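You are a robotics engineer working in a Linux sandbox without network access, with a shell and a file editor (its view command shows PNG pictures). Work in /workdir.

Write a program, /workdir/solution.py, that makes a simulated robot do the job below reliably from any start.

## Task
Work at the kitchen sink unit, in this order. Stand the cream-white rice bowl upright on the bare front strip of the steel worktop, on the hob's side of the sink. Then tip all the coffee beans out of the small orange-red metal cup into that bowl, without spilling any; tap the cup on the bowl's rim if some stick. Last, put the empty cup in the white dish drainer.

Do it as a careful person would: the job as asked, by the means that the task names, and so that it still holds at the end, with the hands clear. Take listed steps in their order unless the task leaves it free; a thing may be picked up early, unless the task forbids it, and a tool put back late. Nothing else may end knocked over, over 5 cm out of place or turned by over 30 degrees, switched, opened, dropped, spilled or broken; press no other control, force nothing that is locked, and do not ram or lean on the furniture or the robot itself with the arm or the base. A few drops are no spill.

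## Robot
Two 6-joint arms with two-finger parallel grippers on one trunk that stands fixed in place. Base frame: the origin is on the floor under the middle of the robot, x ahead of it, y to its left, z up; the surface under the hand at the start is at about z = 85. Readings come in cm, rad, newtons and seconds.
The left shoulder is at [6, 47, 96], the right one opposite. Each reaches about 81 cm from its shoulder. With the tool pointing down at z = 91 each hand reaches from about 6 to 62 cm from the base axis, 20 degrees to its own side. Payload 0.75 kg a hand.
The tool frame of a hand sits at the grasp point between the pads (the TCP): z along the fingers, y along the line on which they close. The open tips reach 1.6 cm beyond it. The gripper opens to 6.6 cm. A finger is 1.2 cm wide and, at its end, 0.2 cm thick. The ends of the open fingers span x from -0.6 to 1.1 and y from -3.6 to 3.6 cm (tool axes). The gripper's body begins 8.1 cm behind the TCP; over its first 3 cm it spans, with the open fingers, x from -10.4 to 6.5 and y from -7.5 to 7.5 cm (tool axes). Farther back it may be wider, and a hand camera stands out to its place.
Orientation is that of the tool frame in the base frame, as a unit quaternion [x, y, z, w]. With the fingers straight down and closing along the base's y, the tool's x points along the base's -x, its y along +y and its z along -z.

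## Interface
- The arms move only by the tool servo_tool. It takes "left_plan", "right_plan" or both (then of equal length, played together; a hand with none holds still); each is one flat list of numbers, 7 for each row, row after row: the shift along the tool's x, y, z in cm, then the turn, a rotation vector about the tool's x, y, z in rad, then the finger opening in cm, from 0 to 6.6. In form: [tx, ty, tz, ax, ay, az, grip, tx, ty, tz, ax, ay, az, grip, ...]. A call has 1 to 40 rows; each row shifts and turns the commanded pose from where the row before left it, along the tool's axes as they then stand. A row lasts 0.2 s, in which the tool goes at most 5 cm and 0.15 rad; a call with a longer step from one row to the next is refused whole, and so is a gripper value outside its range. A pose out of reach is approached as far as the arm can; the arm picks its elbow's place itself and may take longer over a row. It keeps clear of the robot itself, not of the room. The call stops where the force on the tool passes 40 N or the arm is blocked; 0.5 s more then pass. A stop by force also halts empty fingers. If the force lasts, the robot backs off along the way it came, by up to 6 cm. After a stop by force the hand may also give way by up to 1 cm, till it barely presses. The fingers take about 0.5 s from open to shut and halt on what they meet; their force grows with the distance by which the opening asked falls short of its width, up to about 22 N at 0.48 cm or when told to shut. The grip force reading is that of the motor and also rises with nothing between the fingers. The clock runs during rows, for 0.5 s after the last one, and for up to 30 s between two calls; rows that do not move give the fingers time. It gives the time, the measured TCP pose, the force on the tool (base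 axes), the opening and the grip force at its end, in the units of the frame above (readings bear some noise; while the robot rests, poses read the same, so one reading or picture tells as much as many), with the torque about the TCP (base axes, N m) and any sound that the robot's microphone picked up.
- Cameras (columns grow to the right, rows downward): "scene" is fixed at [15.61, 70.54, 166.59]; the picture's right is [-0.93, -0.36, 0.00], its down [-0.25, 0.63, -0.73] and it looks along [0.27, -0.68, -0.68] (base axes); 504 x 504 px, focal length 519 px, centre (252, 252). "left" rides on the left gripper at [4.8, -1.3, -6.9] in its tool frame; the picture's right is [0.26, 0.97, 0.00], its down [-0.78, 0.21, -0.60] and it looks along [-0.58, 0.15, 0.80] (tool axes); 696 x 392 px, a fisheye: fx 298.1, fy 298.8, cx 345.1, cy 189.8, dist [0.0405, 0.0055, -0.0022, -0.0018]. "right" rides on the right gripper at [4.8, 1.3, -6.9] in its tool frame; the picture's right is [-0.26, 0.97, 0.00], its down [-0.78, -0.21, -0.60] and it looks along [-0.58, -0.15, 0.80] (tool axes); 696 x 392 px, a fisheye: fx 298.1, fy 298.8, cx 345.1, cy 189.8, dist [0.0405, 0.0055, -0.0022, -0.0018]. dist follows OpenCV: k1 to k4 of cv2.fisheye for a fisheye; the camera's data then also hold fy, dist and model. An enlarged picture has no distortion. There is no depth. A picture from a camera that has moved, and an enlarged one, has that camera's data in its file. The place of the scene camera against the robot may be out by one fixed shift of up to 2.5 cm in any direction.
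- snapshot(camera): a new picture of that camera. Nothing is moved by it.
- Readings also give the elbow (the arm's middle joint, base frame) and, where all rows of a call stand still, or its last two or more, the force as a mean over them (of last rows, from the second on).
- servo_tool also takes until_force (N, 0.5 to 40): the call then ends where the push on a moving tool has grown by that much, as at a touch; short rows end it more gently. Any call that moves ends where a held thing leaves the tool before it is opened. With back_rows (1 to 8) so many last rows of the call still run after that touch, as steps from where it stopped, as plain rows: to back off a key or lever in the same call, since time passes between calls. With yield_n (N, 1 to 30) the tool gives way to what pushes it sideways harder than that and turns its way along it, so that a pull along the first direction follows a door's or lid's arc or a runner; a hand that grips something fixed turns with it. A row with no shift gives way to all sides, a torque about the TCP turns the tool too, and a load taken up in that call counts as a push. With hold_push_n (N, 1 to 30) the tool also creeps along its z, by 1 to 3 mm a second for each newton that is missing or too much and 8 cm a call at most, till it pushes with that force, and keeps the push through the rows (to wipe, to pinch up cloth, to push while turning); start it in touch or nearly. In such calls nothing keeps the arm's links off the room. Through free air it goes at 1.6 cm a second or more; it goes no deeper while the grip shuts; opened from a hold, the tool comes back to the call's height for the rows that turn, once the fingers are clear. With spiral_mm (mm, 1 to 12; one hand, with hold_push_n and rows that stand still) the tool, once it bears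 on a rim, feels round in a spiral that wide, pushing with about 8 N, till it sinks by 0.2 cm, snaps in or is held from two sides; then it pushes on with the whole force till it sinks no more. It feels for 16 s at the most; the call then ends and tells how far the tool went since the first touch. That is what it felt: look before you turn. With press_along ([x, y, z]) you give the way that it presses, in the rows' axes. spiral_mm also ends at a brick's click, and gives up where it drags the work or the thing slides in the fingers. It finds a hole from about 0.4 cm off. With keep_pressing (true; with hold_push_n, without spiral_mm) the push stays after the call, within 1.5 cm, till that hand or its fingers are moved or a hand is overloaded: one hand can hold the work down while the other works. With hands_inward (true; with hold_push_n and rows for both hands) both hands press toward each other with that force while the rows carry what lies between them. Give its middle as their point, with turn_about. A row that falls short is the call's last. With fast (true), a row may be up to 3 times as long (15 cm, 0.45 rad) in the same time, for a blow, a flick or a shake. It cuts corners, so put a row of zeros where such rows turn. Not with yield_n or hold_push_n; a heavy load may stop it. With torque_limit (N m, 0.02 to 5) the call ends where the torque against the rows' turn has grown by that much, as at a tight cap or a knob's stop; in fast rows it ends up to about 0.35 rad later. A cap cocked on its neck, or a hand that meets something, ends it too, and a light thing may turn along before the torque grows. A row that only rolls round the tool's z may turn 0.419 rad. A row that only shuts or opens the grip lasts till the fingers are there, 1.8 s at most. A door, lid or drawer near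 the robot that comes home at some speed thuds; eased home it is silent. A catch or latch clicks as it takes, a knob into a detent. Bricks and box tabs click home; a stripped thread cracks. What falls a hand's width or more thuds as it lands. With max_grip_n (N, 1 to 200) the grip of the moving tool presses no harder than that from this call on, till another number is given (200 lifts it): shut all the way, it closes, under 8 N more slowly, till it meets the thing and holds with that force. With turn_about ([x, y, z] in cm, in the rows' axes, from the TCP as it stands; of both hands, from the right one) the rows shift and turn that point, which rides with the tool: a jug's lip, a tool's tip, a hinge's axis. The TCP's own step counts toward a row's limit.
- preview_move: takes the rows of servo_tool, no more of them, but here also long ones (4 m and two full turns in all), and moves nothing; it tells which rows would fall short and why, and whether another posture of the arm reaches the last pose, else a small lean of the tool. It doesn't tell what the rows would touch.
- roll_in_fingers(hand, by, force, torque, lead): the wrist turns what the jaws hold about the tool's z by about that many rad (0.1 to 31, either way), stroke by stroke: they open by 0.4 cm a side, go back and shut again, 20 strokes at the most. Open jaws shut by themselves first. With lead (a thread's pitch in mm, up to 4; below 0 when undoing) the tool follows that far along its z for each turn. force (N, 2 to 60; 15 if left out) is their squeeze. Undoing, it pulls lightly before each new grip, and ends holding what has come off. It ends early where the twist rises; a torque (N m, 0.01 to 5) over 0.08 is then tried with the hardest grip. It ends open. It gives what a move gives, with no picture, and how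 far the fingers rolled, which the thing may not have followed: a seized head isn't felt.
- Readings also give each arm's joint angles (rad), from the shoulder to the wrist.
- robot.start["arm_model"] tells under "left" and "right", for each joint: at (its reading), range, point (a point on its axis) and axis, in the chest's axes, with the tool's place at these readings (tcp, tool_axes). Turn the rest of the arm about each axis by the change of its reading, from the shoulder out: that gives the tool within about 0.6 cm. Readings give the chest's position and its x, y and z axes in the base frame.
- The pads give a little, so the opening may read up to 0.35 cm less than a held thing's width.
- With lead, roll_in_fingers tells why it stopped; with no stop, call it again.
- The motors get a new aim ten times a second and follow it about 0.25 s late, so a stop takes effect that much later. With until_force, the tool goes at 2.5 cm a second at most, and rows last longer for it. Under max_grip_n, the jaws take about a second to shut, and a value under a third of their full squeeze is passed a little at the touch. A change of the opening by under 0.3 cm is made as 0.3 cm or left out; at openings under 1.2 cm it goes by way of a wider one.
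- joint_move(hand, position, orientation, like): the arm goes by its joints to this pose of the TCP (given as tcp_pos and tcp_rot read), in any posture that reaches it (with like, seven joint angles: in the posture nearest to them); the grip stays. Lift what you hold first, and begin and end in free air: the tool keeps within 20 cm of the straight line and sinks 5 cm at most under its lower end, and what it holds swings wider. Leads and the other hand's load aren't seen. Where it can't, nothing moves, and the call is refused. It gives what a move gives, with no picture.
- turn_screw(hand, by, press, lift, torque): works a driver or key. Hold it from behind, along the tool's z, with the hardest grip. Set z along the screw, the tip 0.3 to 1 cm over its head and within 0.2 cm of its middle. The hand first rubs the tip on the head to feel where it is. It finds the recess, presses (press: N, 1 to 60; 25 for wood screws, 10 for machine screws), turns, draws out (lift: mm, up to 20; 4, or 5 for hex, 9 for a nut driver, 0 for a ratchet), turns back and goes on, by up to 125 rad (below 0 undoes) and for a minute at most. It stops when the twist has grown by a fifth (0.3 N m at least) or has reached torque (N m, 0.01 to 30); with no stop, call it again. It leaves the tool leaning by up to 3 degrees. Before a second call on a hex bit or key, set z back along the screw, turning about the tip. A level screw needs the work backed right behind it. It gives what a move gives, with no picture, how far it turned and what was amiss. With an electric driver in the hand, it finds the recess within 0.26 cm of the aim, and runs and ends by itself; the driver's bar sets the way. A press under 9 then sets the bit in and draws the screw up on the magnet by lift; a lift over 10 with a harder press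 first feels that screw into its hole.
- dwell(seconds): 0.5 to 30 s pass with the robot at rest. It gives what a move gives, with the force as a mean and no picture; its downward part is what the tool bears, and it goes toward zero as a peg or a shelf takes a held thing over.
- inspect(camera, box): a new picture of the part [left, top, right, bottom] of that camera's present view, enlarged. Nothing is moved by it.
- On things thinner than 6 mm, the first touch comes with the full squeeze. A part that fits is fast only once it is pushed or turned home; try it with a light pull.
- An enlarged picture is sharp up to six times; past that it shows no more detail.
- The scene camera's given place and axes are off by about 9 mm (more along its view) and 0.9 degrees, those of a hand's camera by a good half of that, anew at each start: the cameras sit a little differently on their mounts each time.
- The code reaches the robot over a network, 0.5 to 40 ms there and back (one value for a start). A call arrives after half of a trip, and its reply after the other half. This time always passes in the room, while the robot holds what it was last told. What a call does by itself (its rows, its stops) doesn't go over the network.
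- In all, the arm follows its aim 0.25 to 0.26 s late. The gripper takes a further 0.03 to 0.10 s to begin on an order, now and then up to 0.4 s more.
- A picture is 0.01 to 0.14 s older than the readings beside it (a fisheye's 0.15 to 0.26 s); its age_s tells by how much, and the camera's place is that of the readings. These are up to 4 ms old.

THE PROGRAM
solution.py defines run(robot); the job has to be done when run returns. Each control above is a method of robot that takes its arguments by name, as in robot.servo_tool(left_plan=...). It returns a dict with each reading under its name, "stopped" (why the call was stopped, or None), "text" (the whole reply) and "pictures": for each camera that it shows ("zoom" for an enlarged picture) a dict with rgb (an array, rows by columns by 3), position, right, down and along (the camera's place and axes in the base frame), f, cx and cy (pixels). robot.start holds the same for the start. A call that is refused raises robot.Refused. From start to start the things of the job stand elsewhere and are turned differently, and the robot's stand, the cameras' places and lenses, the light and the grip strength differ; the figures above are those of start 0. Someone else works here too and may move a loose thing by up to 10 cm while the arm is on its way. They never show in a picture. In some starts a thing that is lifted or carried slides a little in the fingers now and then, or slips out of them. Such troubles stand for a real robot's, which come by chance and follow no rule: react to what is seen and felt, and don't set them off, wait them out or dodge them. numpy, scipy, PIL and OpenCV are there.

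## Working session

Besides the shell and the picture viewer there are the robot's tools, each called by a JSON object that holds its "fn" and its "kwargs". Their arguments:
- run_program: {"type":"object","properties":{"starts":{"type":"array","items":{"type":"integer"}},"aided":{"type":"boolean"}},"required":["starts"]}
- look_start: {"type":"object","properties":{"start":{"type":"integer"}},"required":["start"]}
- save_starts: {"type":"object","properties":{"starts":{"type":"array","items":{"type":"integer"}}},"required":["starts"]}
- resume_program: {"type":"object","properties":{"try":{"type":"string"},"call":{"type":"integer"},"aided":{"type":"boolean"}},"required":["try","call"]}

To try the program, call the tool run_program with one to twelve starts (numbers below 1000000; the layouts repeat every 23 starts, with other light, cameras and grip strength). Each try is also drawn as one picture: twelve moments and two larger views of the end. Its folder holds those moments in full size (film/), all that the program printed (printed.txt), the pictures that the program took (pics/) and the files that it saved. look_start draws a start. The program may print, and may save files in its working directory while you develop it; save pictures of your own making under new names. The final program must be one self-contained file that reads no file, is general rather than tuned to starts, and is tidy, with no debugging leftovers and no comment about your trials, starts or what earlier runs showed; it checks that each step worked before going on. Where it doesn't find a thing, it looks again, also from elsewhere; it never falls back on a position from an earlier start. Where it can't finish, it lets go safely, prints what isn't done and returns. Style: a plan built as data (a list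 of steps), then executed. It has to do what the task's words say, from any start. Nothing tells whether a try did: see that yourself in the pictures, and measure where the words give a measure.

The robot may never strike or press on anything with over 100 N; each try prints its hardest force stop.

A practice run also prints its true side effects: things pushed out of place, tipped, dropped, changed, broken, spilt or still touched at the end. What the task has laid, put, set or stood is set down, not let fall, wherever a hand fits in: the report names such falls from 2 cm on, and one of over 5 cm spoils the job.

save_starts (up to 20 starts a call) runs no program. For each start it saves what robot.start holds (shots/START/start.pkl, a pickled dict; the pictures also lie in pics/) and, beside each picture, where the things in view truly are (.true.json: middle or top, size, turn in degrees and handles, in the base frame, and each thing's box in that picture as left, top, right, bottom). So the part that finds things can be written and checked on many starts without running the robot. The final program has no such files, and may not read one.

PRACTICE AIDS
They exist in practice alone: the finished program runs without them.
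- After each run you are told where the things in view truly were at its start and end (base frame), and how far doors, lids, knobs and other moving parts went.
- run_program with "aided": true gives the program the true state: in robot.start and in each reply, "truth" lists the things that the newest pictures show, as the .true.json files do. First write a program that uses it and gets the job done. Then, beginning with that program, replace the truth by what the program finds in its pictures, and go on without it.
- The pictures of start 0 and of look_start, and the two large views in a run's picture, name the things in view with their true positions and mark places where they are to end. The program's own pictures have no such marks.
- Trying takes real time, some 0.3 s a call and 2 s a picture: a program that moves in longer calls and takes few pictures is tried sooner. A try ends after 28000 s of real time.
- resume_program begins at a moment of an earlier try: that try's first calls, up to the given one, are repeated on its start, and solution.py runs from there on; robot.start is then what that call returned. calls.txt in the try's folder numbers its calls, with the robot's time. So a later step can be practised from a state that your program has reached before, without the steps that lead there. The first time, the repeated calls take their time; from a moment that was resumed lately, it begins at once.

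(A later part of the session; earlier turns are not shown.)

```bash
cd /workdir && cat dev/aided.py dev/devhooks.py dev/lib.py
```

```text
CUP_LEAN=55.
LOOK=unit(np.array([-0.30,0,0.95]))
class Job:
    def __init__(s,robot):
        s.robot=robot;s.arms=[Arm(robot,'left'),Arm(robot,'right')];dev_truth(robot.start)
    def snap(s,tag,cam):
        r=s.robot.snapshot(camera=cam);dev_picture(tag,r,s.arms);return r['pictures'][cam]
    def zoom(s,tag,cam,pic,P,half):
        v=np.array(P)-pic['position'];x,y,z=v@pic['right'],v@pic['down'],v@pic['along']
        if cam=='scene': u,w=x/z,y/z
        else:
            r=np.hypot(x,y);th=np.arctan2(r,z);u,w=x/r*th,y/r*th
        u=pic['cx']+pic['f']*u;w=pic['cy']+pic['f']*w;k=pic['f']*half/norm(v);H,W=pic['rgb'].shape[:2]
        u=np.clip(u,k,W-1-k);w=np.clip(w,k,H-1-k)
        dev_picture(tag,s.robot.inspect(camera=cam,box=[int(u-k),int(w-k),int(u+k),int(w+k)]),s.arms)
    def park(s,arm):
        arm.travel(Pose(np.array([24,arm.sign*44,116.]),tool_axes(0,0)),rest=0)
    def view(s,arm,target,dist,low=101):
        best=None
        for yaw in range(-120,121,15):
            for lean in range(-20,41,5):
                R=tool_axes(yaw,lean);d=R@LOOK
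                pose=Pose(target-dist*d-R@[4.8,-1.3*arm.sign,-6.9],R)
                sc=min(arm.slack(pose),2)-angle_between(d,-UP)/25-abs(arm.joints(pose)[5])/200-max(0,low-pose.p[2])
                if best is None or sc>best[0]: best=sc,pose
        return best[1]
    def drainer(s):
        t=T('drainer');return Pose(at_height(t['centre'],DRAINER_TOP_Z),rot_z(t['yaw']))
    def rim(s,name,h):
        return np.array(T(name)['centre'])+UP*h/2
    def plan_pinch(s,arm,rim):
        best=None;body=arm.body(3.);dr=s.drainer()
        for yaw in range(-180,180,10):
            for lean in (15,19,23,27,35,45):
                for roll in (-90,90):
                    pose=Pose(rim-rot_z(yaw)[:,0]*(BOWL_RIM_R-.4)-.85*UP,tool_axes(yaw,lean,roll))
                    sl=arm.slack(pose,pose.backed(8))
                    if sl<0: continue
                    sc=min(sl,2)*.7+min(drainer_clearance(dr,pose.to_world(body)),2)-abs(lean-BOWL_WALL_LEAN)/15-abs(arm.joints(pose)[5])/300-(roll*arm.sign<0)*.3
                    if best is None or sc>best[0]: best=sc,pose,yaw,lean,roll
        return best
    def go(s):
        L,Rr=s.arms
        s.park(L)
        Rr.travel(Pose(np.array([30,-22,112.]),tool_axes(0,0)));s.snap('surveyA','right')
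        Rr.travel(Pose(np.array([33,-4,109.]),tool_axes(30,12)));s.snap('surveyB','right')
        sc=s.snap('scene','scene')
        top=np.array(T('worktop')['top']);rim=s.rim('rice bowl',5.9)
        arm,idle=(L,Rr) if top[1]>-20 else (Rr,L)
        if arm is L: s.park(Rr)
        h=arm.side
        cup=s.rim('bean cup',5.);spot=at_height([top[0],min(top[1],cup[1]-18)],WORKTOP_Z+BOWL_HEIGHT)
        arm.travel(s.view(arm,at_height(spot,85),24,96));s.snap('strip',h)
        arm.travel(s.view(arm,rim,24));s.snap('bowl_top',h)
        rim=s.rim('rice bowl',5.9);_,g,yaw,lean,roll=s.plan_pinch(arm,rim);trace('pinch',_,yaw,lean,roll)
        arm.travel(g.backed(8));s.snap('bowl_pre',h)
        rim2=s.rim('rice bowl',5.9)
        if norm(rim2-rim)>.5:
            print('MOVED bowl',rim,rim2);rim=rim2;_,g,yaw,lean,roll=s.plan_pinch(arm,rim);arm.move(arm.goal.shifted(3*UP));arm.travel(g.backed(8))
        arm.grip=3.5;arm.move(g.backed(3));arm.track([g]);arm.settle(.2)
        arm.set_grip(0);arm.move(g.shifted(2.5*UP),step=.6);s.snap('bowl_lift',h)
        up=Pose(at_height(g.p-3*rot_z(yaw)[:,0],102.5),g.R);arm.move(up,step=1.5,rest=4)
        best=None
        for y2 in range(yaw-90,yaw+91,10):
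            pose=Pose(spot-rot_z(y2)[:,0]*(BOWL_RIM_R-.4)-.85*UP,tool_axes(y2,BOWL_WALL_LEAN,roll));over=Pose(at_height(pose.p,102.5),pose.R)
            scv=min(arm.slack(pose,*line(up,over,4,.15)),4)-abs(y2-yaw)/60
            if best is None or scv>best[0]: best=scv,pose,over,y2
        trace('place',best[0],best[3]);_,pose,over,_=best
        arm.move(over,step=2,swing=.08);s.snap('bowl_over',h)
        arm.move(pose.shifted(4*UP),step=1.5);arm.track([pose.shifted(1.2*UP)]);trace('TOUCH');arm.lower_to_touch(pose.p[2]-2)
        arm.set_grip(2.5);arm.move(arm.goal.backed(4),arm.goal.backed(4).shifted(7*UP),step=1.5,trim=True);arm.grip=OPEN
        rim=s.rim('rice bowl',5.9);arm.travel(s.view(arm,rim,18,97));s.snap('bowl_set',h)
        cup=s.rim('bean cup',5.);arm.travel(s.view(arm,cup,17,97));s.snap('cup_top',h)
        for k in range(2):
            cup=s.rim('bean cup',5.);rim=s.rim('rice bowl',5.9);best=None;body=arm.body(OPEN)
            for yaw in range(-60,61,5):
                g=Pose(cup-1.8*UP,tool_axes(yaw,CUP_LEAN));pts=np.vstack([g.to_world(body),g.backed(5).to_world(body)])
                scv=min(arm.slack(g,g.backed(9),g.shifted(9*UP)),3)+min(drainer_clearance(s.drainer(),pts),vessel_clearance(rim,BOWL_RIM_R,pts),3)-abs(yaw)/60
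                if best is None or scv>best[0]: best=scv,g,yaw
            _,g,yaw=best;trace('cupgrasp',_,yaw)
            arm.travel(g.backed(8).shifted(4*UP));arm.move(g.backed(8));arm.settle(.3);s.snap('cup_pre8',h)
            if norm(s.rim('bean cup',5.)-cup)<.5:break
            print('MOVED cup');arm.move(arm.goal.shifted(5*UP))
        arm.track([g.backed(5)]);arm.settle();s.snap('cup_pre5',h)
        arm.track([g.backed(2.5)],step=.7);arm.settle();s.snap('cup_pre2',h)
        arm.track([g],step=.7,rows=2);arm.settle()
        arm.set_grip(0);arm.move(g.shifted(3*UP),step=.6);s.snap('cup_lift',h)
        if arm.gap<4.5: raise Trouble('no cup')
        arm.move(g.shifted(10*UP),step=1.2)
        mouth=g.R.T@UP;held=Pose(g.to_local(cup),g.R.T)
        rim=s.rim('rice bowl',5.9)
        def pour(yaw,lean,roll):
            R=tool_axes(yaw,lean,roll);c=R@mouth;th=angle_between(c,UP)
            pts=held.to_world(np.vstack([ring(CUP_RIM_R),ring(CUP_FOOT_R,-CUP_HEIGHT)]))@R.T
            lip=R@held.p+CUP_RIM_R*unit(c[2]*c-UP)*min(1,th/50)
            p=flat(rim)-flat(lip)+unit(flat(c))*np.interp(th,[0,60,100],[0,0.5,-.8])
            return Pose(at_height(p,rim[2]+np.interp(th,[0,60,90],[1.5,.9,.7])-pts[:,2].min()),R)
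        def keys(yaw,sg):
            a=[pour(yaw,np.interp(r,[0,45,90,135,180],[55,32,20,15,12]),sg*r) for r in range(0,181,15)]
            return a,[pour(yaw,l,sg*180) for l in range(15,76,5)]
        best=None
        for py in range(-90,91,10):
            for sg in (-1,1):
                a,b=keys(py,sg);scv=min(arm.slack(*line(arm.goal,a[0].shifted(2*UP),3,.1),*a,*b),4)-abs(py)/40
                if best is None or scv>best[0]: best=scv,py,sg,a,b
        _,py,sg,a,b=best;trace('pour',_,py,sg)
        R=tool_axes(py,25);side=R[:,1]*-arm.sign
        arm.move(Pose(at_height(rim+12*side-2*rot_z(py)[:,0],101),R),step=1.5,swing=.08,rest=1);s.snap('bowl_side',h)
        rim2=s.rim('rice bowl',5.9)
        if norm(rim2-rim)>.5: print('MOVED bowl on strip');rim=rim2;a,b=keys(py,sg)
        arm.move(a[0].shifted(2.5*UP),step=1.5,swing=.08);s.snap('pour0',h)
        arm.track(a[:7],swing=.1);s.snap('pour90',h);arm.track(a[7:],swing=.1);s.snap('pour180',h)
        arm.track(b,swing=.03);arm.send([],rest=5);s.snap('poured',h);s.zoom('poured_s','scene',sc,rim+2*UP,12)
        arm.move(*[x.shifted(2*UP) for x in (a+b)[::-1]])
        s.snap('upright',h)
        # show to the other hand and to the scene camera
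        def show(direction,places):
            best=None
            for place in places:
              for yaw in range(-90,91,10):
                R0=tool_axes(yaw,CUP_LEAN);c=R0@rot_y(5)@mouth;R=turn_between(c,direction)@R0;pose=Pose(place-R@held.p,R)
                scv=min(arm.slack(*line(arm.goal,pose,4,.15)),3)+min(pose.to_world(arm.body(6))[:,2].min()-96,1)-abs(yaw)/100
                if best is None or scv>best[0]: best=scv,pose
            trace('show',best[0]);return best[1]
        place=np.array([30,8*arm.sign,105.]);arm.move(arm.goal.shifted(6*UP))
        for el in (45,):
            v=np.array([0,-arm.sign*cos(el),sin(el)]);arm.move(show(v,[place]),rest=2)
            best=None
            for yaw in range(-150,151,10):
                R0=tool_axes(yaw,0);R=turn_between(R0@LOOK,-v)@R0;pose=Pose(place+24*v-R@[4.8,-1.3*idle.sign,-6.9],R)
                scv=idle.slack(pose)
                if best is None or scv>best[0]: best=scv,pose
            trace('viewer',best[0]);idle.travel(best[1]);pic=s.snap('show_hand',idle.side);s.zoom('show_hand_z',idle.side,pic,place,5.5)
        s.park(idle)
        arm.move(show(unit(sc['position']-place),[place]),rest=2);s.zoom('show_scene','scene',sc,place,7)
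        dr=s.drainer();best=None;body=arm.body(OPEN);shell=held.to_world(ring(CUP_RIM_R,0,16))
        for u in np.arange(-7.5,7.6,1.5):
            for w in np.arange(-4.5,4.6,1.5):
                for yaw in range(-90,91,10):
                    for tilt in (0,7):
                        R=tool_axes(yaw,CUP_LEAN-tilt);pose=Pose(at_height(dr.to_world([u,w,0]),DRAINER_FLOOR_Z+CUP_HEIGHT)-R@held.p,R)
                        over=pose.backed(3).shifted(8.5*UP);sl=arm.slack(pose,over)
                        if sl<0:continue
                        cl=min(drainer_clearance(dr,x.to_world(np.vstack([body,shell]))) for x in (pose,pose.backed(1).shifted(2.8*UP),pose.backed(2).shifted(5.6*UP)))
                        scv=min(sl,2)*.6+min(cl,3)-tilt/20-abs(yaw)/200
                        if best is None or scv>best[0]: best=scv,pose,over,(u,w,yaw,tilt,sl,cl)
        _,pose,over,info=best;trace('drain',_,info)
        via=Pose(at_height(over.p-8*unit(flat(over.p-arm.shoulder)),104),over.R);trace('slack',arm.slack(*line(arm.goal,via,4,.15)))
        arm.move(via,rest=1);s.snap('drain_via',h)
        arm.move(over,step=2);arm.track([pose.shifted(3.5*UP),pose.shifted(1.2*UP)]);trace('TOUCH');arm.lower_to_touch(pose.p[2]-2.5)
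        s.zoom('set_s','scene',sc,pose.p,16)
        arm.set_grip(OPEN);arm.move(arm.goal.backed(3).shifted(8.5*UP),step=1.2,trim=True,rest=5);arm.move(via,rest=2)
        arm.travel(s.view(arm,s.rim('bean cup',5),24));s.snap('cup_set',h)
        s.park(arm);s.snap('end','scene')
def run(robot):
    try: Job(robot).go()
    except Trouble as e: print('TROUBLE',e)
    finally: dev_dump()
import pickle
np.set_printoptions(precision=2,suppress=True,linewidth=220)
DEV={'truth':{}, 'log':[], 'tag':'', 'trace':[]}
def trace(*a): DEV['trace'].append(' '.join(str(x) for x in a))
def dev_truth(reply):
    for t in reply.get('truth') or []: DEV['truth'][t['name']]=t
def T(name):
    for k,t in DEV['truth'].items():
        if name in k: return t
    return {}
def dev_reply(arm,reply):
    dev_truth(reply);h=arm.side
    ex=[l for l in reply['text'].split('\n') if not l.startswith(('left_','right_','chest','t:','right joints','left joints'))]
    b,c=T('rice bowl'),T('bean cup')
    trace('   ',h[0],reply['t'],'p',arm.pose.p,'-aim',arm.pose.p-arm.aim.p,'-goal',arm.pose.p-arm.goal.p,'F',arm.force.round(),'gap',arm.gap,'q',np.degrees(reply[h+'_joint angles'])[4:].round(),ex or '','B',b.get('centre'),b.get('tilt'),'C',c.get('centre'),c.get('tilt'))
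def dev_picture(tag,reply,arms):
    dev_truth(reply)
    pic=dict(list(reply['pictures'].values())[0]);rgb=pic.pop('rgb')
    pic['png']=cv2.imencode('.png',rgb)[1].tobytes()
    DEV['log'].append(dict(tag=tag,pic=pic,cam=list(reply['pictures'])[0],truth=dict(DEV['truth']),arms={a.side:(a.pose.p,a.pose.R,a.gap) for a in arms}))
    trace('PIC',len(DEV['log'])-1,tag)
def dev_dump():
    pickle.dump(DEV['log'],open('log.pkl','wb'));open('trace.txt','w').write('\n'.join(DEV['trace'])+'\n')


import pickle,types,numpy as np
def build(*files):
    ns={};exec('\n'.join(open('/workdir/'+f).read() for f in files),ns);return types.SimpleNamespace(**ns),ns
class Fake:
    class Refused(Exception): pass
    def __init__(s,n=0): s.start=pickle.load(open(f'/workdir/shots/{n}/start.pkl','rb'))
```

```bash
cd /workdir && cat dev/survey.py dev/pv.py dev/logs.py dev/t8.py dev/tr.py dev/sheet.py && sed -n 1,200p runs/011_start24/trace.txt | cut -c1-260 | head -150
```

```text
POSES=[(30,-22,112,0,0,0),(32, -22, 111, 60, 0, 60), (33,-4,109,30,12,0), (31, -13, 106, 0, 35, -60), (47, -19, 105, -50, 40, -100), (32, -28, 109, 10, 40, -110), (46, -18, 111, 20, 30, -110), (46, -25, 107, 40, 45, -110), (49, -15, 107, 100, 30, -70), (35, -26, 108, 100, 30, 50), (49, -22, 107, 110, 45, 120), (47, -16, 105, 60, 45, 110), (25, -22, 109, 80, 40, 100), (31, -13, 106, 40, 45, 100), (43, 2, 107, 20, 40, 100), (48,-6,105,45,20,0), (33,-8,104,50,-8,0)]
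def run(robot):
    arms=[Arm(robot,'left'),Arm(robot,'right')];dev_truth(robot.start)
    def park(arm): arm.travel(Pose(np.array([24,arm.sign*44,116.]),tool_axes(0,0)),rest=0)
    try:
        park(arms[0])
        both=T('worktop')['top'][1]>-30 and T('worktop')['top'][0]<35
        for arm in arms[::-1] if both else arms[1:]:
            m=-arm.sign
            for k,(x,y,z,yaw,lean,roll) in enumerate(POSES):
                if m<0 and k in (10,11): x-=10;z+=2
                arm.travel(Pose(np.array([x,m*y,z],float),tool_axes(m*yaw,lean,m*roll)));dev_picture('cal%d'%k,robot.snapshot(camera=arm.side),arms)
            park(arm)
        dev_picture('scene',robot.snapshot(camera='scene'),arms)
    except Trouble as e: print('TROUBLE',e)
    finally: dev_dump()
import sys,glob,time;sys.path.insert(0,'/workdir/dev')
from lib import *
from logs import load,img,T as TT,sheet
m,ns=build('src/00_head.py','dev/devhooks.py','src/10_geom.py','src/15_sight.py','src/20_arm.py');globals().update(ns)
SUB=[0,2,3,5,6,7,9,12,13,15,16]
def mkview(arm,e):
    img(e);v=View(e['pic']);v.joints=arm.joints(v.pose.then(arm.told_mount.inverse()));v.e=e;return arm.place_camera(v)
def calibrated(n,side='right'):
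    arm=Arm(Fake(),side);V=[mkview(arm,e) for e in load('/workdir/runs/012_start%d'%n) if e['cam']==side and int(e['tag'][3:]) in SUB]
    k=arm.calibrate(V);return arm,V,k
def draw(v,pose,outline,col=(0,255,0),im=None):
    im=v.rgb.copy() if im is None else im
    for u,w in v.pixels(pose.to_world(outline(pose.to_local(v.pose.p))[0])): cv2.circle(im,(int(round(u)),int(round(w))),1,col,-1) if abs(u)<3e3 and abs(w)<3e3 else 0
    return im
import pickle,cv2,numpy as np,glob,sys,os
sys.path.insert(0,os.path.dirname(__file__))
from sheet import sheet
def load(run):
    L=pickle.load(open(run+'/log.pkl','rb'))
    for e in L: e['run']=run
    return L
def img(e):
    if 'rgb' not in e['pic']: e['pic']['rgb']=cv2.imdecode(np.frombuffer(e['pic']['png'],np.uint8),1)
    return e['pic']['rgb']
def T(e,name):
    for k,t in e['truth'].items():
        if name in k: return t
    return {}
if __name__=='__main__':
    out,cols,scale,tags=sys.argv[1:5];tags=tags.split(',');ims=[];lab=[]
    for run in sys.argv[5:]:
        for e in load(run):
            if e['tag'] in tags or tags==['all']: ims.append(img(e));lab.append(run.split('/')[-1]+' '+e['tag'])
    sheet(ims,out,int(cols),float(scale),lab)
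from pv import *
ims=[];BO=loops_outline([ring(BOWL_RIM_R)]);DL=drainer_loops()
for n,side in [(24,'right'),(26,'right'),(27,'right'),(28,'right'),(29,'right'),(30,'right'),(31,'right'),(32,'right'),(33,'right'),(36,'left')]:
    arm,V,k=calibrated(n,side);e=V[0].e
    dr,sd=fit_outline(V,loops_outline(DL),search_loops(V,DL,[94.6],range(-90,90,3)),(1,1,1,1,1,3))
    bw,sb=fit_outline(V,BO,search_loops(V,[ring(BOWL_RIM_R,count=120)],[91,92]),(1,1,1,3,3,.01))
    cp,sc=fit_outline(V,cup_outline,search_cup(V),(2,2,.5,4,4,.01),'red')
    B=np.array(TT(e,'rice bowl')['centre']);w=bearing(B-arm.shoulder)-bearing(bw.p-arm.shoulder)
    fix=lambda p:(p-arm.shoulder)@rot_z(w).T+arm.shoulder
    eb=lambda P,e:fix(P.to_world([0,0,-2.95]))-TT(e,'rice bowl')['centre']
    ec=lambda P,e:fix(P.to_world([0,0,-2.55]))-TT(e,'bean cup')['centre']
    tl=lambda P:'%.0f'%angle_between(P.R[:,2],UP)
    print(n,side,'SURVEY dr',fix(dr.p)-at_height(TT(e,'drainer')['centre'],94.6),'%.2f'%sd.max(),'bowl',eb(bw,e),'cup',ec(cp,e),tl(cp),TT(e,'bean cup')['tilt'],'%.2f'%sc.max())
    W={e['tag']:mkview(arm,e) for e in load('runs/011_start%d'%n) if e['cam']==side}
    for tag in ('bowl_top','bowl_pre','bowl_set','bowl_side'):
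        if tag not in W: continue
        v=W[tag];P,s=fit_outline([v],BO,search_loops([v],[ring(BOWL_RIM_R,count=120)],[91,92]),(1,1,.7,2,2,.01));print('   ',tag,eb(P,v.e),tl(P),s,end='')
    print()
    top=W['cup_top'];P0,s=fit_outline([top],cup_outline,search_cup([top]),(2,2,.5,4,4,.01),'red');print('    cup_top',ec(P0,top.e),tl(P0),s,end='')
    v=W['cup_pre8']
    for vs in([v],[top,v]):
        P,s=fit_outline(vs,cup_outline,P0,(.6,.6,.6,4,4,.01),'red');print('   pre8/%d'%len(vs),ec(P,v.e),tl(P),s,end='')
    print();ims.append(draw(v,P,cup_outline))
    held=Pose(tool_axes(0,55).T@UP*1.8,tool_axes(0,55).T);print('    ',end='')
    for tag in('cup_lift','bowl_side','pour90','pour180','poured','upright'):
        if tag not in W: continue
        v=W[tag];tool=v.pose.then(arm.mount.inverse());P,s=fit_outline([v],cup_outline,tool.then(held),(1.1,.4,1.1,4,10,.01),'red');held=tool.inverse().then(P)
        print(tag[-6:],ec(P,v.e).round(1),tl(P),TT(v.e,'bean cup')['tilt'],s,end=' ')
        if tag in('cup_lift','poured'): ims.append(draw(v,P,cup_outline))
    print('held',held.p)
sheet(ims[:24],'/tmp/a.png',6,.45)
import re,sys,numpy as np
np.set_printoptions(precision=1,suppress=True,linewidth=200)
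def parse(run):
    out=[];tag=''
    for l in open(run+'/trace.txt'):
        if l.startswith('PIC'): tag=l.split()[2];continue
        m=re.match(r'\s+([lr]) ([\d.]+) p \[(.*?)\] -aim \[(.*?)\] -goal \[(.*?)\] F \[(.*?)\] gap ([\d.]+).* B \[(.*?)\] (\S+) C \[(.*?)\] (\S+)',l)
        if m:
            f=lambda s:np.array([float(x) for x in s.replace(',',' ').split()])
            out.append(dict(tag=tag,h=m[1],t=float(m[2]),p=f(m[3]),aim=f(m[4]),goal=f(m[5]),gap=float(m[7]),B=f(m[8]),bt=float(m[9]),C=f(m[10]),ct=float(m[11])))
    return out
if __name__=='__main__':
  for run in sys.argv[1:]:
    P=parse(run);print(run)
    g=lambda tags:[x for x in P if x['tag'] in tags]
    print('  bowl gaps',sorted({x['gap'] for x in g(['bowl_lift','bowl_over'])}),'tilt',[x['bt'] for x in g(['bowl_lift'])],'cup gaps',[k for i,k in enumerate([x['gap'] for x in g(['cup_lift','bowl_side','pour0','pour90','pour180','poured_s','upright','show_scene','drain_via']) if x['h']==P[-1]['h']]) if i==0 or 1][::6])
    pr=g(['pour0','pour90','pour180'])
    if pr:
        print('  C-p in pour',[ (x['C']-x['p']) for x in pr[::4]],'tilt',pr[-1]['ct'],'bowl max tilt',max(x['bt'] for x in pr),'moved',pr[-1]['B']-pr[0]['B'])
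    c=g(['cup_top','cup_pre8','cup_pre5','cup_pre2'])
    print('  cup push',c[-2]['C']-c[0]['C'],'C-p',c[-2]['C']-c[-2]['p'],'tilt',c[-1]['ct'])
    for a,b in zip(P,P[1:]):
        for k in 'BC':
            if np.linalg.norm(a[k]-b[k])>1 and np.linalg.norm(b[k]-b['p'])>9 and np.linalg.norm(a[k]-a['p'])>9 and b['h']==P[-1]['h']: print('  JUMP',k,b['t'],b['tag'],a[k],b[k])
import sys,glob
from PIL import Image, ImageDraw
def sheet(files,out,cols=3,scale=1.0,labels=None):
    ims=[Image.open(f).convert('RGB') if isinstance(f,str) else Image.fromarray(f) for f in files]
    w=int(max(i.width for i in ims)*scale);h=int(max(i.height for i in ims)*scale)
    S=Image.new('RGB',(w*cols,h*((len(ims)+cols-1)//cols)))
    for k,(i,f) in enumerate(zip(ims,files)):
        i=i.resize((int(i.width*scale),int(i.height*scale)),Image.LANCZOS)
        ImageDraw.Draw(i).text((4,4),labels[k] if labels else (f.split('/')[-1] if isinstance(f,str) else str(k)),fill=(255,255,0))
        S.paste(i,(w*(k%cols),h*(k//cols)))
    S.save(out)
if __name__=='__main__':
    sheet(sys.argv[4:],sys.argv[1],int(sys.argv[2]),float(sys.argv[3]))
    l 3.0 p [ 24.09  44.13 115.96] -aim [ 0.09  0.13 -0.04] -goal [ 0.09  0.13 -0.04] F [ 8. -1. 11.] gap 6.59 q [  1. 112.   8.]  B [51.0, 2.9, 89.0] 1 C [27.3, 0.9, 87.7] 5
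    r 6.3 p [ 30.25 -21.81 111.47] -aim [ 0.25  0.19 -0.53] -goal [ 0.25  0.19 -0.53] F [10. 12.  8.] gap 6.59 q [  0. 101.  46.]  B [51.0, 2.9, 89.0] 1 C [27.3, 0.9, 87.7] 5
PIC 0 surveyA
    r 9.6 p [ 32.89  -4.1  109.05] -aim [-0.11 -0.1   0.05] -goal [-0.11 -0.1   0.05] F [-12. -20. -12.] gap 6.59 q [-6. 95. 30.]  B [51.0, 2.9, 89.0] 1 C [27.3, 0.9, 87.7] 5
PIC 1 surveyB
PIC 2 scene
    r 13.1 p [ 35.67 -27.14 100.12] -aim [ 0.26  0.39 -0.73] -goal [ 0.26  0.39 -0.73] F [16. 11.  0.] gap 6.59 q [  1. 102.   3.]  B [51.0, 2.9, 89.0] 1 C [27.3, 0.9, 87.7] 5
PIC 3 strip
    r 16.5 p [ 45.53  -4.71 105.6 ] -aim [-0.06 -0.36  0.19] -goal [-0.06 -0.36  0.19] F [-14. -15.  -6.] gap 6.59 q [-1. 74.  3.]  B [51.0, 2.9, 89.0] 1 C [27.3, 0.9, 87.7] 5
PIC 4 bowl_top
pinch 2.3853030999078646 40 19 -90
    r 19.9 p [45.1  -2.43 98.94] -aim [ 0.19 -0.22  0.28] -goal [ 0.19 -0.22  0.28] F [-16. -19.  -6.] gap 6.59 q [ -3.  74. -79.]  B [51.0, 2.9, 89.0] 1 C [27.3, 0.9, 87.7] 5
PIC 5 bowl_pre
    r 21.1 p [46.14 -1.12 94.54] -aim [-0.01  0.05  0.6 ] -goal [-0.01  0.05  0.6 ] F [-4. -3.  4.] gap 3.51 q [ -3.  69. -79.]  B [51.0, 2.9, 89.0] 1 C [27.3, 0.9, 87.7] 5
    r 22.4 p [46.92 -0.49 91.36] -aim [0.01 0.08 0.68] -goal [0.02 0.05 0.26] F [3. 4. 7.] gap 3.51 q [ -3.  66. -80.]  B [51.0, 2.9, 89.0] 1 C [27.3, 0.9, 87.7] 5
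    r 23.3 p [46.95 -0.48 91.13] -aim [0.06 0.14 0.69] -goal [0.05 0.06 0.03] F [3. 4. 7.] gap 3.51 q [ -3.  65. -80.]  B [51.0, 2.9, 89.0] 1 C [27.3, 0.9, 87.7] 5
    r 25.0 p [47.17 -0.59 91.04] -aim [0.28 0.03 0.6 ] -goal [ 0.27 -0.05 -0.06] F [-3. -5.  4.] gap 0.38 q [ -4.  65. -79.]  B [50.4, 3.8, 89.2] 4 C [27.3, 0.9, 87.7] 5
    r 26.8 p [46.96 -0.81 93.13] -aim [ 0.06 -0.27 -0.47] -goal [ 0.06 -0.27 -0.47] F [-18. -23.  -7.] gap 0.36 q [ -4.  71. -79.]  B [50.1, 3.5, 91.0] 4 C [27.3, 0.9, 87.7] 5
PIC 6 bowl_lift
    r 29.5 p [44.98 -2.45 99.68] -aim [ 0.38  0.02 -2.82] -goal [ 0.38  0.02 -2.82] F [ 0. -1. -9.] gap 0.36 q [ -4.  82. -80.]  B [48.2, 1.6, 97.3] 5 C [27.3, 0.9, 87.7] 5
place 3.3333333333333335 0
    r 33.3 p [ 26.8  -27.68 102.3 ] -aim [ 0.15  0.32 -0.2 ] -goal [ 0.15  0.32 -0.2 ] F [10. 10.  1.] gap 0.36 q [-20.  68. -29.]  B [32.3, -26.3, 101.2] 6 C [27.3, 0.9, 87.7] 5
PIC 7 bowl_over
    r 35.0 p [ 26.65 -27.93  94.62] -aim [0.   0.07 0.57] -goal [0.   0.07 0.57] F [-0.  2.  7.] gap 0.34 q [-24.  52. -21.]  B [32.2, -26.3, 93.5] 6 C [27.3, 0.9, 87.7] 5
    r 36.2 p [ 26.75 -27.95  91.32] -aim [0.1  0.1  0.47] -goal [0.1  0.05 0.07] F [1. 1. 6.] gap 0.34 q [-28.  45. -16.]  B [32.2, -26.1, 90.2] 6 C [27.3, 0.9, 87.7] 5
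TOUCH
    r 37.1 p [ 26.78 -27.9   91.02] -aim [0.13 0.15 0.47] -goal [0.13 0.1  0.07] F [-0.  1.  7.] gap 0.36 q [-28.  45. -16.]  B [32.2, -26.1, 89.9] 6 C [27.3, 0.9, 87.7] 5
    r 38.0 p [ 26.79 -27.9   90.76] -aim [0.14 0.15 0.51] -goal [0.14 0.1  0.11] F [-0.  1.  7.] gap 0.36 q [-28.  44. -15.]  B [32.2, -26.0, 89.6] 6 C [27.3, 0.9, 87.7] 5
    r 38.9 p [ 26.78 -27.98  90.39] -aim [0.13 0.07 0.44] -goal [0.13 0.02 0.04] F [2. 0. 6.] gap 0.36 q [-29.  43. -14.]  B [32.2, -26.1, 89.2] 6 C [27.3, 0.9, 87.7] 5
    r 39.9 p [ 26.76 -27.96  90.13] -aim [0.11 0.09 0.48] -goal [0.11 0.04 0.08] F [2. 1. 7.] gap 0.36 q [-29.  43. -14.]  B [32.2, -26.1, 88.9] 6 C [27.3, 0.9, 87.7] 5
    r 40.8 p [ 26.77 -27.98  89.79] -aim [0.12 0.07 0.44] -goal [0.12 0.02 0.04] F [ 1. -0.  7.] gap 0.36 q [-30.  42. -13.]  B [32.2, -26.1, 88.6] 6 C [27.3, 0.9, 87.7] 5
    r 41.7 p [ 26.77 -27.93  89.47] -aim [0.12 0.12 0.42] -goal [0.12 0.07 0.02] F [1. 1. 6.] gap 0.36 q [-30.  41. -12.]  B [32.2, -26.0, 88.3] 6 C [27.3, 0.9, 87.7] 5
    r 42.6 p [ 26.86 -27.85  89.35] -aim [0.21 0.2  0.6 ] -goal [0.21 0.15 0.2 ] F [-2.  2. 10.] gap 0.36 q [-30.  41. -12.]  B [32.2, -25.9, 88.2] 6 C [27.3, 0.9, 87.7] 5
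    r 43.5 p [ 27.02 -27.73  89.25] -aim [0.37 0.32 0.8 ] -goal [0.37 0.27 0.4 ] F [-2. -1. 16.] gap 0.36 q [-31.  40. -11.]  B [32.4, -25.8, 88.2] 7 C [27.3, 0.9, 87.7] 5
    r 44.5 p [ 27.1  -27.68  89.19] -aim [0.45 0.37 1.04] -goal [0.45 0.32 0.64] F [-4. -4. 21.] gap 0.36 q [-32.  39. -11.]  B [32.5, -25.7, 88.2] 8 C [27.3, 0.9, 87.7] 5
    r 45.4 p [ 26.99 -27.76  89.15] -aim [0.34 0.29 0.4 ] -goal [-0.11 -0.08 -0.04] F [ 1. -1.  0.] gap 0.36 q [-32.  40. -12.]  B [32.4, -25.8, 88.3] 9 C [27.3, 0.9, 87.7] 5
    r 46.9 p [ 26.78 -27.88  89.06] -aim [0.13 0.17 0.31] -goal [-0.32 -0.2  -0.13] F [-3. -5.  1.] gap 2.48 q [-30.  40. -12.]  B [32.9, -25.8, 88.0] 0 C [27.3, 0.9, 87.7] 5
    r 49.0 p [ 25.1  -28.24  98.84] -aim [ 0.01 -0.19 -0.59] -goal [-0.44 -0.56 -1.03] F [  2.   0. -11.] gap 2.46 q [-22.  64. -23.]  B [32.2, -26.0, 88.0] 0 C [27.3, 0.9, 87.7] 5
    r 52.4 p [ 35.23 -25.71 100.86] -aim [-0.16 -0.05  0.05] -goal [-0.16 -0.05  0.05] F [-14. -10.  -5.] gap 6.59 q [  1. 102.   5.]  B [32.2, -26.0, 88.0] 0 C [27.3, 0.9, 87.7] 5
PIC 8 bowl_set
    r 55.8 p [29.98 -1.25 99.12] -aim [ 0.23 -0.15  0.06] -goal [ 0.23 -0.15  0.06] F [-16. -24.  -8.] gap 6.59 q [ 19. 101.  73.]  B [32.2, -26.0, 88.0] 0 C [27.3, 0.9, 87.7] 5
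PIC 9 cup_top
cupgrasp 4.913197274118519 40
    r 61.6 p [22.45 -3.16 95.93] -aim [ 0.17  0.15 -1.06] -goal [ 0.17  0.15 -1.06] F [ 1. 16. -4.] gap 6.59 q [-77.  36. 102.]  B [32.2, -26.0, 88.0] 0 C [27.3, 0.9, 87.7] 5
    r 62.5 p [22.45 -3.11 93.53] -aim [0.17 0.2  0.54] -goal [0.17 0.2  0.54] F [0. 2. 5.] gap 6.59 q [-87.  35. 115.]  B [32.2, -26.0, 88.0] 0 C [27.3, 0.9, 87.7] 5
    r 63.4 p [22.39 -3.22 92.98] -aim [0.26 0.27 0.48] -goal [ 0.11  0.09 -0.01] F [1. 2. 7.] gap 6.59 q [-89.  35. 117.]  B [32.2, -26.0, 88.0] 0 C [27.3, 0.9, 87.7] 5
PIC 10 cup_pre8
    r 64.8 p [24.   -2.14 90.91] -aim [ 0.07 -0.16  0.12] -goal [-0.16 -0.41 -0.36] F [ -4. -12.   3.] gap 6.59 q [-93.  33. 120.]  B [32.2, -26.0, 88.0] 0 C [27.3, 0.9, 87.7] 5
    r 65.7 p [24.14 -1.79 91.21] -aim [ 0.06 -0.18  0.1 ] -goal [-0.02 -0.06 -0.06] F [ -3. -13.   2.] gap 6.59 q [-92.  33. 119.]  B [32.2, -26.0, 88.0] 0 C [27.3, 0.9, 87.7] 5
PIC 11 cup_pre5
    r 67.1 p [25.7  -0.47 89.77] -aim [ 0.04 -0.21  0.05] -goal [-0.03 -0.05 -0.06] F [ -5. -13.   3.] gap 6.59 q [-95.  32. 120.]  B [32.2, -26.0, 88.0] 0 C [27.6, 2.3, 87.7] 5
PIC 12 cup_pre2
    r 68.0 p [26.52  0.18 89.17] -aim [ 0.05 -0.26  0.13] -goal [ 0.   -0.06  0.05] F [ -4. -13.   5.] gap 6.59 q [-96.  31. 121.]  B [32.2, -26.0, 88.0] 0 C [27.7, 2.8, 87.7] 5
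    r 69.0 p [27.31  1.02 88.46] -aim [ 0.06 -0.12  0.17] -goal [0.01 0.12 0.06] F [ -4. -13.   4.] gap 6.59 q [-97.  30. 121.]  B [32.2, -26.0, 88.0] 0 C [27.7, 3.1, 87.7] 5
    r 70.5 p [27.34  1.07 88.41] -aim [ 0.09 -0.07  0.12] -goal [0.04 0.17 0.01] F [ -4. -12.   4.] gap 5.14 q [-97.  30. 121.]  B [32.2, -26.0, 88.0] 0 C [27.5, 3.7, 87.8] 4
    r 72.2 p [27.34  0.52 89.55] -aim [ 0.04 -0.38 -1.85] -goal [ 0.04 -0.38 -1.85] F [ -1.   3. -10.] gap 5.14 q [-89.  30. 112.]  B [32.2, -26.0, 88.0] 0 C [27.6, 3.1, 89.0] 5
PIC 13 cup_lift
    r 74.0 p [27.35  0.67 96.34] -aim [ 0.05 -0.23 -2.06] -goal [ 0.05 -0.23 -2.06] F [  1.  -1. -10.] gap 5.14 q [-70.  32.  89.]  B [32.2, -26.0, 88.0] 0 C [27.8, 3.1, 95.9] 5
pour 3.7193519450643273 0 -1
    r 77.1 p [ 30.1  -13.97  99.78] -aim [-0.1   0.03 -1.22] -goal [-0.1   0.03 -1.22] F [ -1.  -1. -10.] gap 5.12 q [-25.  68.  72.]  B [32.2, -26.0, 88.0] 0 C [31.5, -13.2, 98.6] 33
PIC 14 bowl_side
    r 79.4 p [ 32.21 -25.63  97.85] -aim [ 0.01  0.37 -0.3 ] -goal [ 0.01  0.37 -0.3 ] F [ 4. 13. -1.] gap 5.12 q [-69.  52. 109.]  B [32.2, -26.0, 88.0] 0 C [33.9, -24.1, 97.8] 3
PIC 15 pour0
    r 80.8 p [ 32.09 -26.26  95.86] -aim [ 0.07  0.32 -0.11] -goal [0.06 0.06 0.1 ] F [ 3. 10. -2.] gap 5.12 q [-71.  49. 108.]  B [32.2, -26.0, 88.0] 0 C [33.8, -24.7, 95.7] 6
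    r 82.1 p [ 31.45 -28.03  95.37] -aim [ 0.   -0.21 -0.85] -goal [-0.05 -0.51 -0.71] F [-1.  2. -9.] gap 5.12 q [-52.  46.  67.]  B [32.2, -26.0, 88.0] 0 C [33.1, -26.7, 94.8] 26
    r 83.4 p [ 31.27 -28.37  95.91] -aim [-0.14 -0.04 -0.8 ] -goal [-0.16  0.02 -0.16] F [ -0.   1. -11.] gap 5.12 q [-34.  48.  27.]  B [32.2, -26.0, 88.0] 0 C [32.8, -27.3, 94.9] 42
    r 85.0 p [ 31.83 -28.76  96.59] -aim [-0.27 -0.06 -0.05] -goal [-0.18 -0.02  0.7 ] F [-7. -9. -6.] gap 5.12 q [-25.  50.  -4.]  B [32.2, -26.0, 88.0] 0 C [33.1, -27.8, 95.3] 53
    r 86.3 p [ 32.63 -28.63  95.86] -aim [-0.24 -0.08 -0.08] -goal [-0.02 -0.03  0.19] F [-9. -8. -5.] gap 5.12 q [-19.  51. -32.]  B [32.2, -26.0, 88.0] 0 C [33.7, -27.8, 94.3] 62
    r 87.0 p [ 32.89 -28.5   95.7 ] -aim [-0.15 -0.04 -0.06] -goal [0.08 0.03 0.08] F [-10.  -8.  -5.] gap 5.12 q [-17.  52. -38.]  B [32.2, -26.0, 88.0] 0 C [33.9, -27.8, 94.1] 64
PIC 16 pour90
    r 88.4 p [ 33.47 -28.04  95.57] -aim [-0.15  0.08  0.05] -goal [0.02 0.13 0.13] F [-10.  -7.  -4.] gap 5.12 q [-14.  53. -61.]  B [32.2, -26.0, 88.0] 0 C [34.2, -27.4, 93.9] 70
    r 89.7 p [ 34.   -27.75  95.36] -aim [-0.17  0.01  0.05] -goal [-0.02 -0.03  0.04] F [-9. -7. -4.] gap 5.12 q [-12.  55. -83.]  B [32.2, -26.0, 88.0] 0 C [34.6, -27.3, 93.6] 74
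    r 91.0 p [ 34.48 -27.18  95.2 ] -aim [-0.14 -0.04 -0.01] -goal [ 0.02 -0.06 -0.05] F [-10.  -9.  -4.] gap 5.12 q [ -11.   56. -104.]  B [32.2, -26.0, 88.0] 0 C [35.0, -26.8, 93.4] 76
    r 92.3 p [ 34.7  -26.5   95.26] -aim [-0.12 -0.14  0.02] -goal [ 0.03 -0.12  0.01] F [-12.  -8.  -4.] gap 5.12 q [  -9.   58. -125.]  B [32.3, -26.0, 88.0] 0 C [35.1, -26.2, 93.4] 76
    r 93.3 p [ 34.82 -26.06  95.29] -aim [-0.03 -0.16  0.04] -goal [ 0.1  -0.06  0.03] F [-10. -11.  -5.] gap 5.12 q [  -9.   58. -135.]  B [32.3, -26.0, 88.0] 0 C [35.3, -25.9, 93.4] 75
PIC 17 pour180
    r 94.6 p [ 34.9  -25.72  94.34] -aim [ 0.15  0.14 -0.6 ] -goal [ 0.21  0.28 -0.64] F [11. 10.  1.] gap 5.12 q [ -16.   53. -128.]  B [32.7, -25.9, 88.2] 6 C [35.5, -25.4, 92.6] 81
    r 96.0 p [ 34.68 -25.9   94.52] -aim [ 0.14  0.15 -0.52] -goal [ 0.05  0.1  -0.12] F [11. 10. -1.] gap 5.12 q [ -24.   48. -120.]  B [33.0, -25.9, 88.0] 0 C [35.5, -25.4, 92.9] 87
    r 97.3 p [ 34.6  -26.    94.45] -aim [ 0.2   0.12 -0.5 ] -goal [ 0.07  0.   -0.01] F [10. 11. -1.] gap 5.12 q [ -35.   45. -109.]  B [33.2, -25.8, 88.0] 0 C [35.6, -25.3, 93.0] 94
    r 98.6 p [ 34.44 -25.95  94.76] -aim [ 0.2   0.17 -0.38] -goal [0.03 0.05 0.11] F [ 9. 12. -0.] gap 5.12 q [-46.  43. -97.]  B [33.2, -25.8, 88.0] 0 C [35.6, -25.1, 93.5] 101
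    r 99.9 p [ 34.29 -25.96  94.8 ] -aim [ 0.22  0.2  -0.44] -goal [ 0.02  0.04 -0.02] F [10. 11. -4.] gap 5.12 q [-60.  43. -82.]  B [33.2, -25.8, 88.0] 0 C [35.5, -24.8, 93.8] 108
    r 101.2 p [ 33.91 -25.96  95.2 ] -aim [ 0.23  0.22 -0.17] -goal [0.02 0.04 0.26] F [ 7.  9. -2.] gap 5.12 q [-71.  46. -69.]  B [33.2, -25.8, 88.0] 0 C [35.2, -24.6, 94.3] 114
    r 102.6 p [ 33.53 -26.09  95.7 ] -aim [0.25 0.12 0.43] -goal [ 0.03 -0.09  0.68] F [2. 1. 6.] gap 5.12 q [-82.  50. -56.]  B [33.2, -25.8, 88.0] 0 C [34.9, -24.5, 95.1] 122
    r 103.9 p [ 33.04 -26.    95.25] -aim [0.17 0.15 0.41] -goal [-0.07  0.    0.19] F [2. 0. 7.] gap 5.12 q [-91.  56. -44.]  B [33.2, -25.8, 88.0] 0 C [34.4, -24.2, 94.7] 128
    r 105.2 p [ 32.8  -25.95  95.08] -aim [0.28 0.2  0.39] -goal [0.09 0.05 0.03] F [2. 1. 6.] gap 5.12 q [-97.  64. -34.]  B [33.2, -25.8, 88.0] 0 C [34.2, -24.0, 94.6] 134
    r 106.2 p [ 32.47 -26.07  95.  ] -aim [0.21 0.11 0.35] -goal [-0.04 -0.07 -0.03] F [3. 0. 6.] gap 5.12 q [-99.  68. -30.]  B [33.2, -25.8, 88.0] 0 C [33.8, -24.0, 94.6] 137
    r 107.8 p [ 32.43 -26.08  94.95] -aim [0.17 0.1  0.3 ] -goal [-0.08 -0.08 -0.08] F [ 2. -3.  6.] gap 5.12 q [-99.  68. -30.]  B [33.2, -25.8, 88.0] 0 C [33.8, -24.1, 94.6] 137
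PIC 18 poured
PIC 19 poured_s
    r 116.4 p [ 31.76 -28.41  97.67] -aim [ 0.19  0.09 -0.36] -goal [-0.44 -2.41  0.02] F [10. 10.  3.] gap 5.12 q [-30.  51.  16.]  B [33.2, -25.8, 88.0] 0 C [33.3, -27.5, 96.6] 45
    r 118.9 p [ 32.34 -25.86  98.12] -aim [0.14 0.14 0.47] -goal [0.14 0.14 0.47] F [2. 0. 6.] gap 5.12 q [-71.  52. 111.]  B [33.2, -25.8, 88.0] 0 C [34.1, -24.3, 98.1] 3
PIC 20 upright
    r 120.0 p [ 32.23 -26.13 102.8 ] -aim [ 0.03 -0.13 -0.85] -goal [ 0.03 -0.13 -0.85] F [ 2.  0. -9.] gap 5.12 q [-62.  57.  96.]  B [33.2, -25.8, 88.0] 0 C [34.1, -24.8, 102.9] 3
show 4.0
    r 122.4 p [ 30.31  -9.5  103.66] -aim [ 0.15 -0.24 -0.07] -goal [ 0.15 -0.24 -0.07] F [ -1. -17.  -2.] gap 5.12 q [-65.  93.  64.]  B [33.2, -25.8, 88.0] 0 C [31.8, -8.5, 104.0] 44
viewer 9.156340748198524
    l 125.7 p [ 30.56   5.62 114.58] -aim [-0.29  0.42  0.18] -goal [-0.29  0.42  0.18] F [-9. 11. -7.] gap 6.59 q [56. 67. 68.]  B [33.2, -25.8, 88.0] 0 C [31.8, -8.5, 104.1] 43
PIC 21 show_hand
PIC 22 show_hand_z
    l 128.7 p [ 24.5   44.05 115.77] -aim [ 0.5   0.05 -0.23] -goal [ 0.5   0.05 -0.23] F [10. -2.  8.] gap 6.59 q [  1. 111.   8.]  B [33.2, -25.8, 88.0] 0 C [31.8, -8.4, 104.1] 43
show 4.0
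    r 130.5 p [ 29.47  -9.   103.79] -aim [-0.1   0.06  0.18] -goal [-0.1   0.06  0.18] F [ -4. -20.  -6.] gap 5.12 q [-46.  96.  58.]  B [33.2, -25.8, 88.0] 0 C [31.0, -8.6, 103.4] 39
PIC 23 show_scene
drain 3.8895093626901938 (np.float64(3.0), np.float64(3.0), 40, 0, np.float64(1.8158489378169893), np.float64(3.0239074353698028))
slack 2.2544589100464223
    r 133.8 p [ 49.56  -1.41 103.95] -aim [-0.27 -0.14 -0.05] -goal [-0.27 -0.14 -0.05] F [-14. -15.  -2.] gap 5.12 q [-17.  26.  21.]  B [33.2, -25.8, 88.0] 0 C [50.3, 0.8, 103.2] 5
PIC 24 drain_via
    r 135.4 p [55.27  4.48 99.49] -aim [-0.1  -0.03  0.07] -goal [-0.1  -0.03  0.07] F [-19. -22.  -4.] gap 5.12 q [-13.  32.  16.]  B [33.2, -25.8, 88.0] 0 C [56.0, 6.7, 98.7] 5
    r 136.7 p [56.22  5.3  95.91] -aim [-0.16 -0.02 -0.1 ] -goal [-0.09  0.   -0.15] F [-19. -22.  -1.] gap 5.12 q [-14.  30.  16.]  B [33.2, -25.8, 88.0] 0 C [56.9, 7.5, 95.1] 6
    r 138.1 p [57.34  6.08 92.57] -aim [-0.05 -0.03 -0.19] -goal [ 0.09 -0.01 -0.13] F [-20. -23.   0.] gap 5.12 q [-14.  29.  17.]  B [33.2, -25.8, 88.0] 0 C [58.0, 8.3, 91.8] 6
    r 139.2 p [57.48  6.22 91.22] -aim [0.15 0.11 0.67] -goal [0.23 0.13 0.82] F [4. 6. 5.] gap 5.12 q [-16.  25.  19.]  B [33.2, -25.8, 88.0] 0 C [58.1, 8.5, 90.4] 5
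TOUCH
    r 140.1 p [57.5   6.21 90.95] -aim [0.17 0.1  0.7 ] -goal [0.25 0.12 0.85] F [4. 4. 6.] gap 5.12 q [-16.  25.  19.]  B [33.2, -25.8, 88.0] 0 C [58.1, 8.5, 90.2] 5
    r 141.0 p [57.47  6.17 90.17] -aim [0.14 0.06 0.22] -goal [0.22 0.08 0.37] F [-10. -11.   2.] gap 5.12 q [-16.  25.  19.]  B [33.2, -25.8, 88.0] 0 C [58.1, 8.4, 89.4] 5
    r 141.9 p [57.48  6.24 89.86] -aim [0.15 0.13 0.21] -goal [0.23 0.15 0.36] F [-8. -9.  4.] gap 5.12 q [-16.  25.  19.]  B [33.2, -25.8, 88.0] 0 C [58.1, 8.5, 89.1] 5
    r 142.9 p [57.5   6.25 89.77] -aim [0.17 0.14 0.42] -goal [0.25 0.16 0.57] F [-2. -2.  4.] gap 5.12 q [-16.  24.  19.]  B [33.2, -25.8, 88.0] 0 C [58.1, 8.5, 89.0] 5
    r 143.8 p [57.54  6.28 89.72] -aim [0.21 0.17 0.67] -goal [0.29 0.19 0.82] F [-3. -4.  5.] gap 5.12 q [-16.  24.  19.]  B [33.2, -25.8, 88.0] 0 C [58.1, 8.6, 88.9] 5
    r 144.7 p [57.61  6.32 89.69] -aim [0.28 0.21 0.94] -goal [0.36 0.23 1.09] F [-1. -0.  7.] gap 5.12 q [-17.  23.  20.]  B [33.2, -25.8, 88.0] 0 C [58.2, 8.6, 88.9] 4
    r 145.7 p [57.59  6.31 89.62] -aim [0.26 0.2  0.27] -goal [-0.02 -0.01 -0.07] F [5. 6. 2.] gap 5.1 q [-17.  24.  20.]  B [33.2, -25.8, 88.0] 0 C [58.2, 8.6, 88.9] 3
PIC 25 set_s
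    r 147.2 p [57.47  6.24 89.39] -aim [0.14 0.13 0.04] -goal [-0.14 -0.08 -0.3 ] F [1. 4. 2.] gap 6.59 q [-16.  24.  19.]  B [33.2, -25.8, 88.0] 0 C [58.2, 8.5, 88.7] 1
    r 150.5 p [55.92  4.57 96.85] -aim [ 0.47  0.04 -2.72] -goal [ 0.19 -0.17 -3.06] F [17. 19. -3.] gap 6.59 q [-13.  32.  16.]  B [33.2, -25.8, 88.0] 0 C [58.2, 8.5, 88.7] 1
    r 152.3 p [ 50.33  -1.34 102.12] -aim [ 0.5  -0.07 -1.88] -goal [ 0.5  -0.07 -1.88] F [16. 18.  2.] gap 6.59 q [-16.  26.  19.]  B [33.2, -25.8, 88.0] 0 C [58.2, 8.5, 88.7] 1
    r 155.7 p [ 50.47  -0.95 102.14] -aim [-0.07  0.05  0.25] -goal [-0.07  0.05  0.25] F [-16. -15.  -6.] gap 6.59 q [-2. 49.  2.]  B [33.2, -25.8, 88.0] 0 C [58.2, 8.5, 88.7] 1
PIC 26 cup_set
    r 161.1 p [ 24.44 -44.   115.92] -aim [ 0.44  0.   -0.08] -goal [ 0.44  0.   -0.08] F [10.  3.  8.] gap 6.59 q [  1. 111.   8.]  B [33.2, -25.8, 88.0] 0 C [58.2, 8.5, 88.7] 1
PIC 27 end
```

View /workdir/start0/pics/000_scene.png

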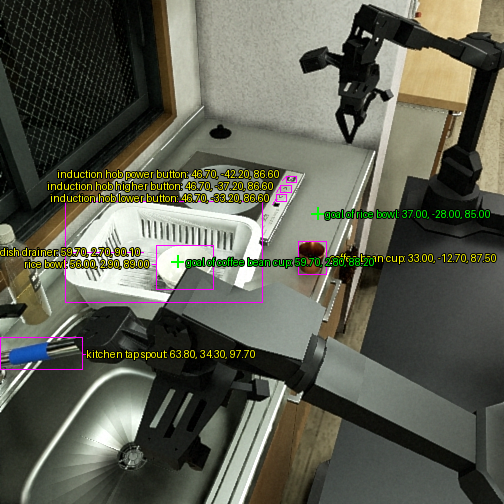

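```bash
cd /workdir && python3 dev/logs.py /tmp/a.png 4 0.55 cup_top,cup_lift,bowl_side,pour180,poured,upright,show_hand,show_hand_z runs/011_start24 runs/011_start28
```

```text
(no output)
```

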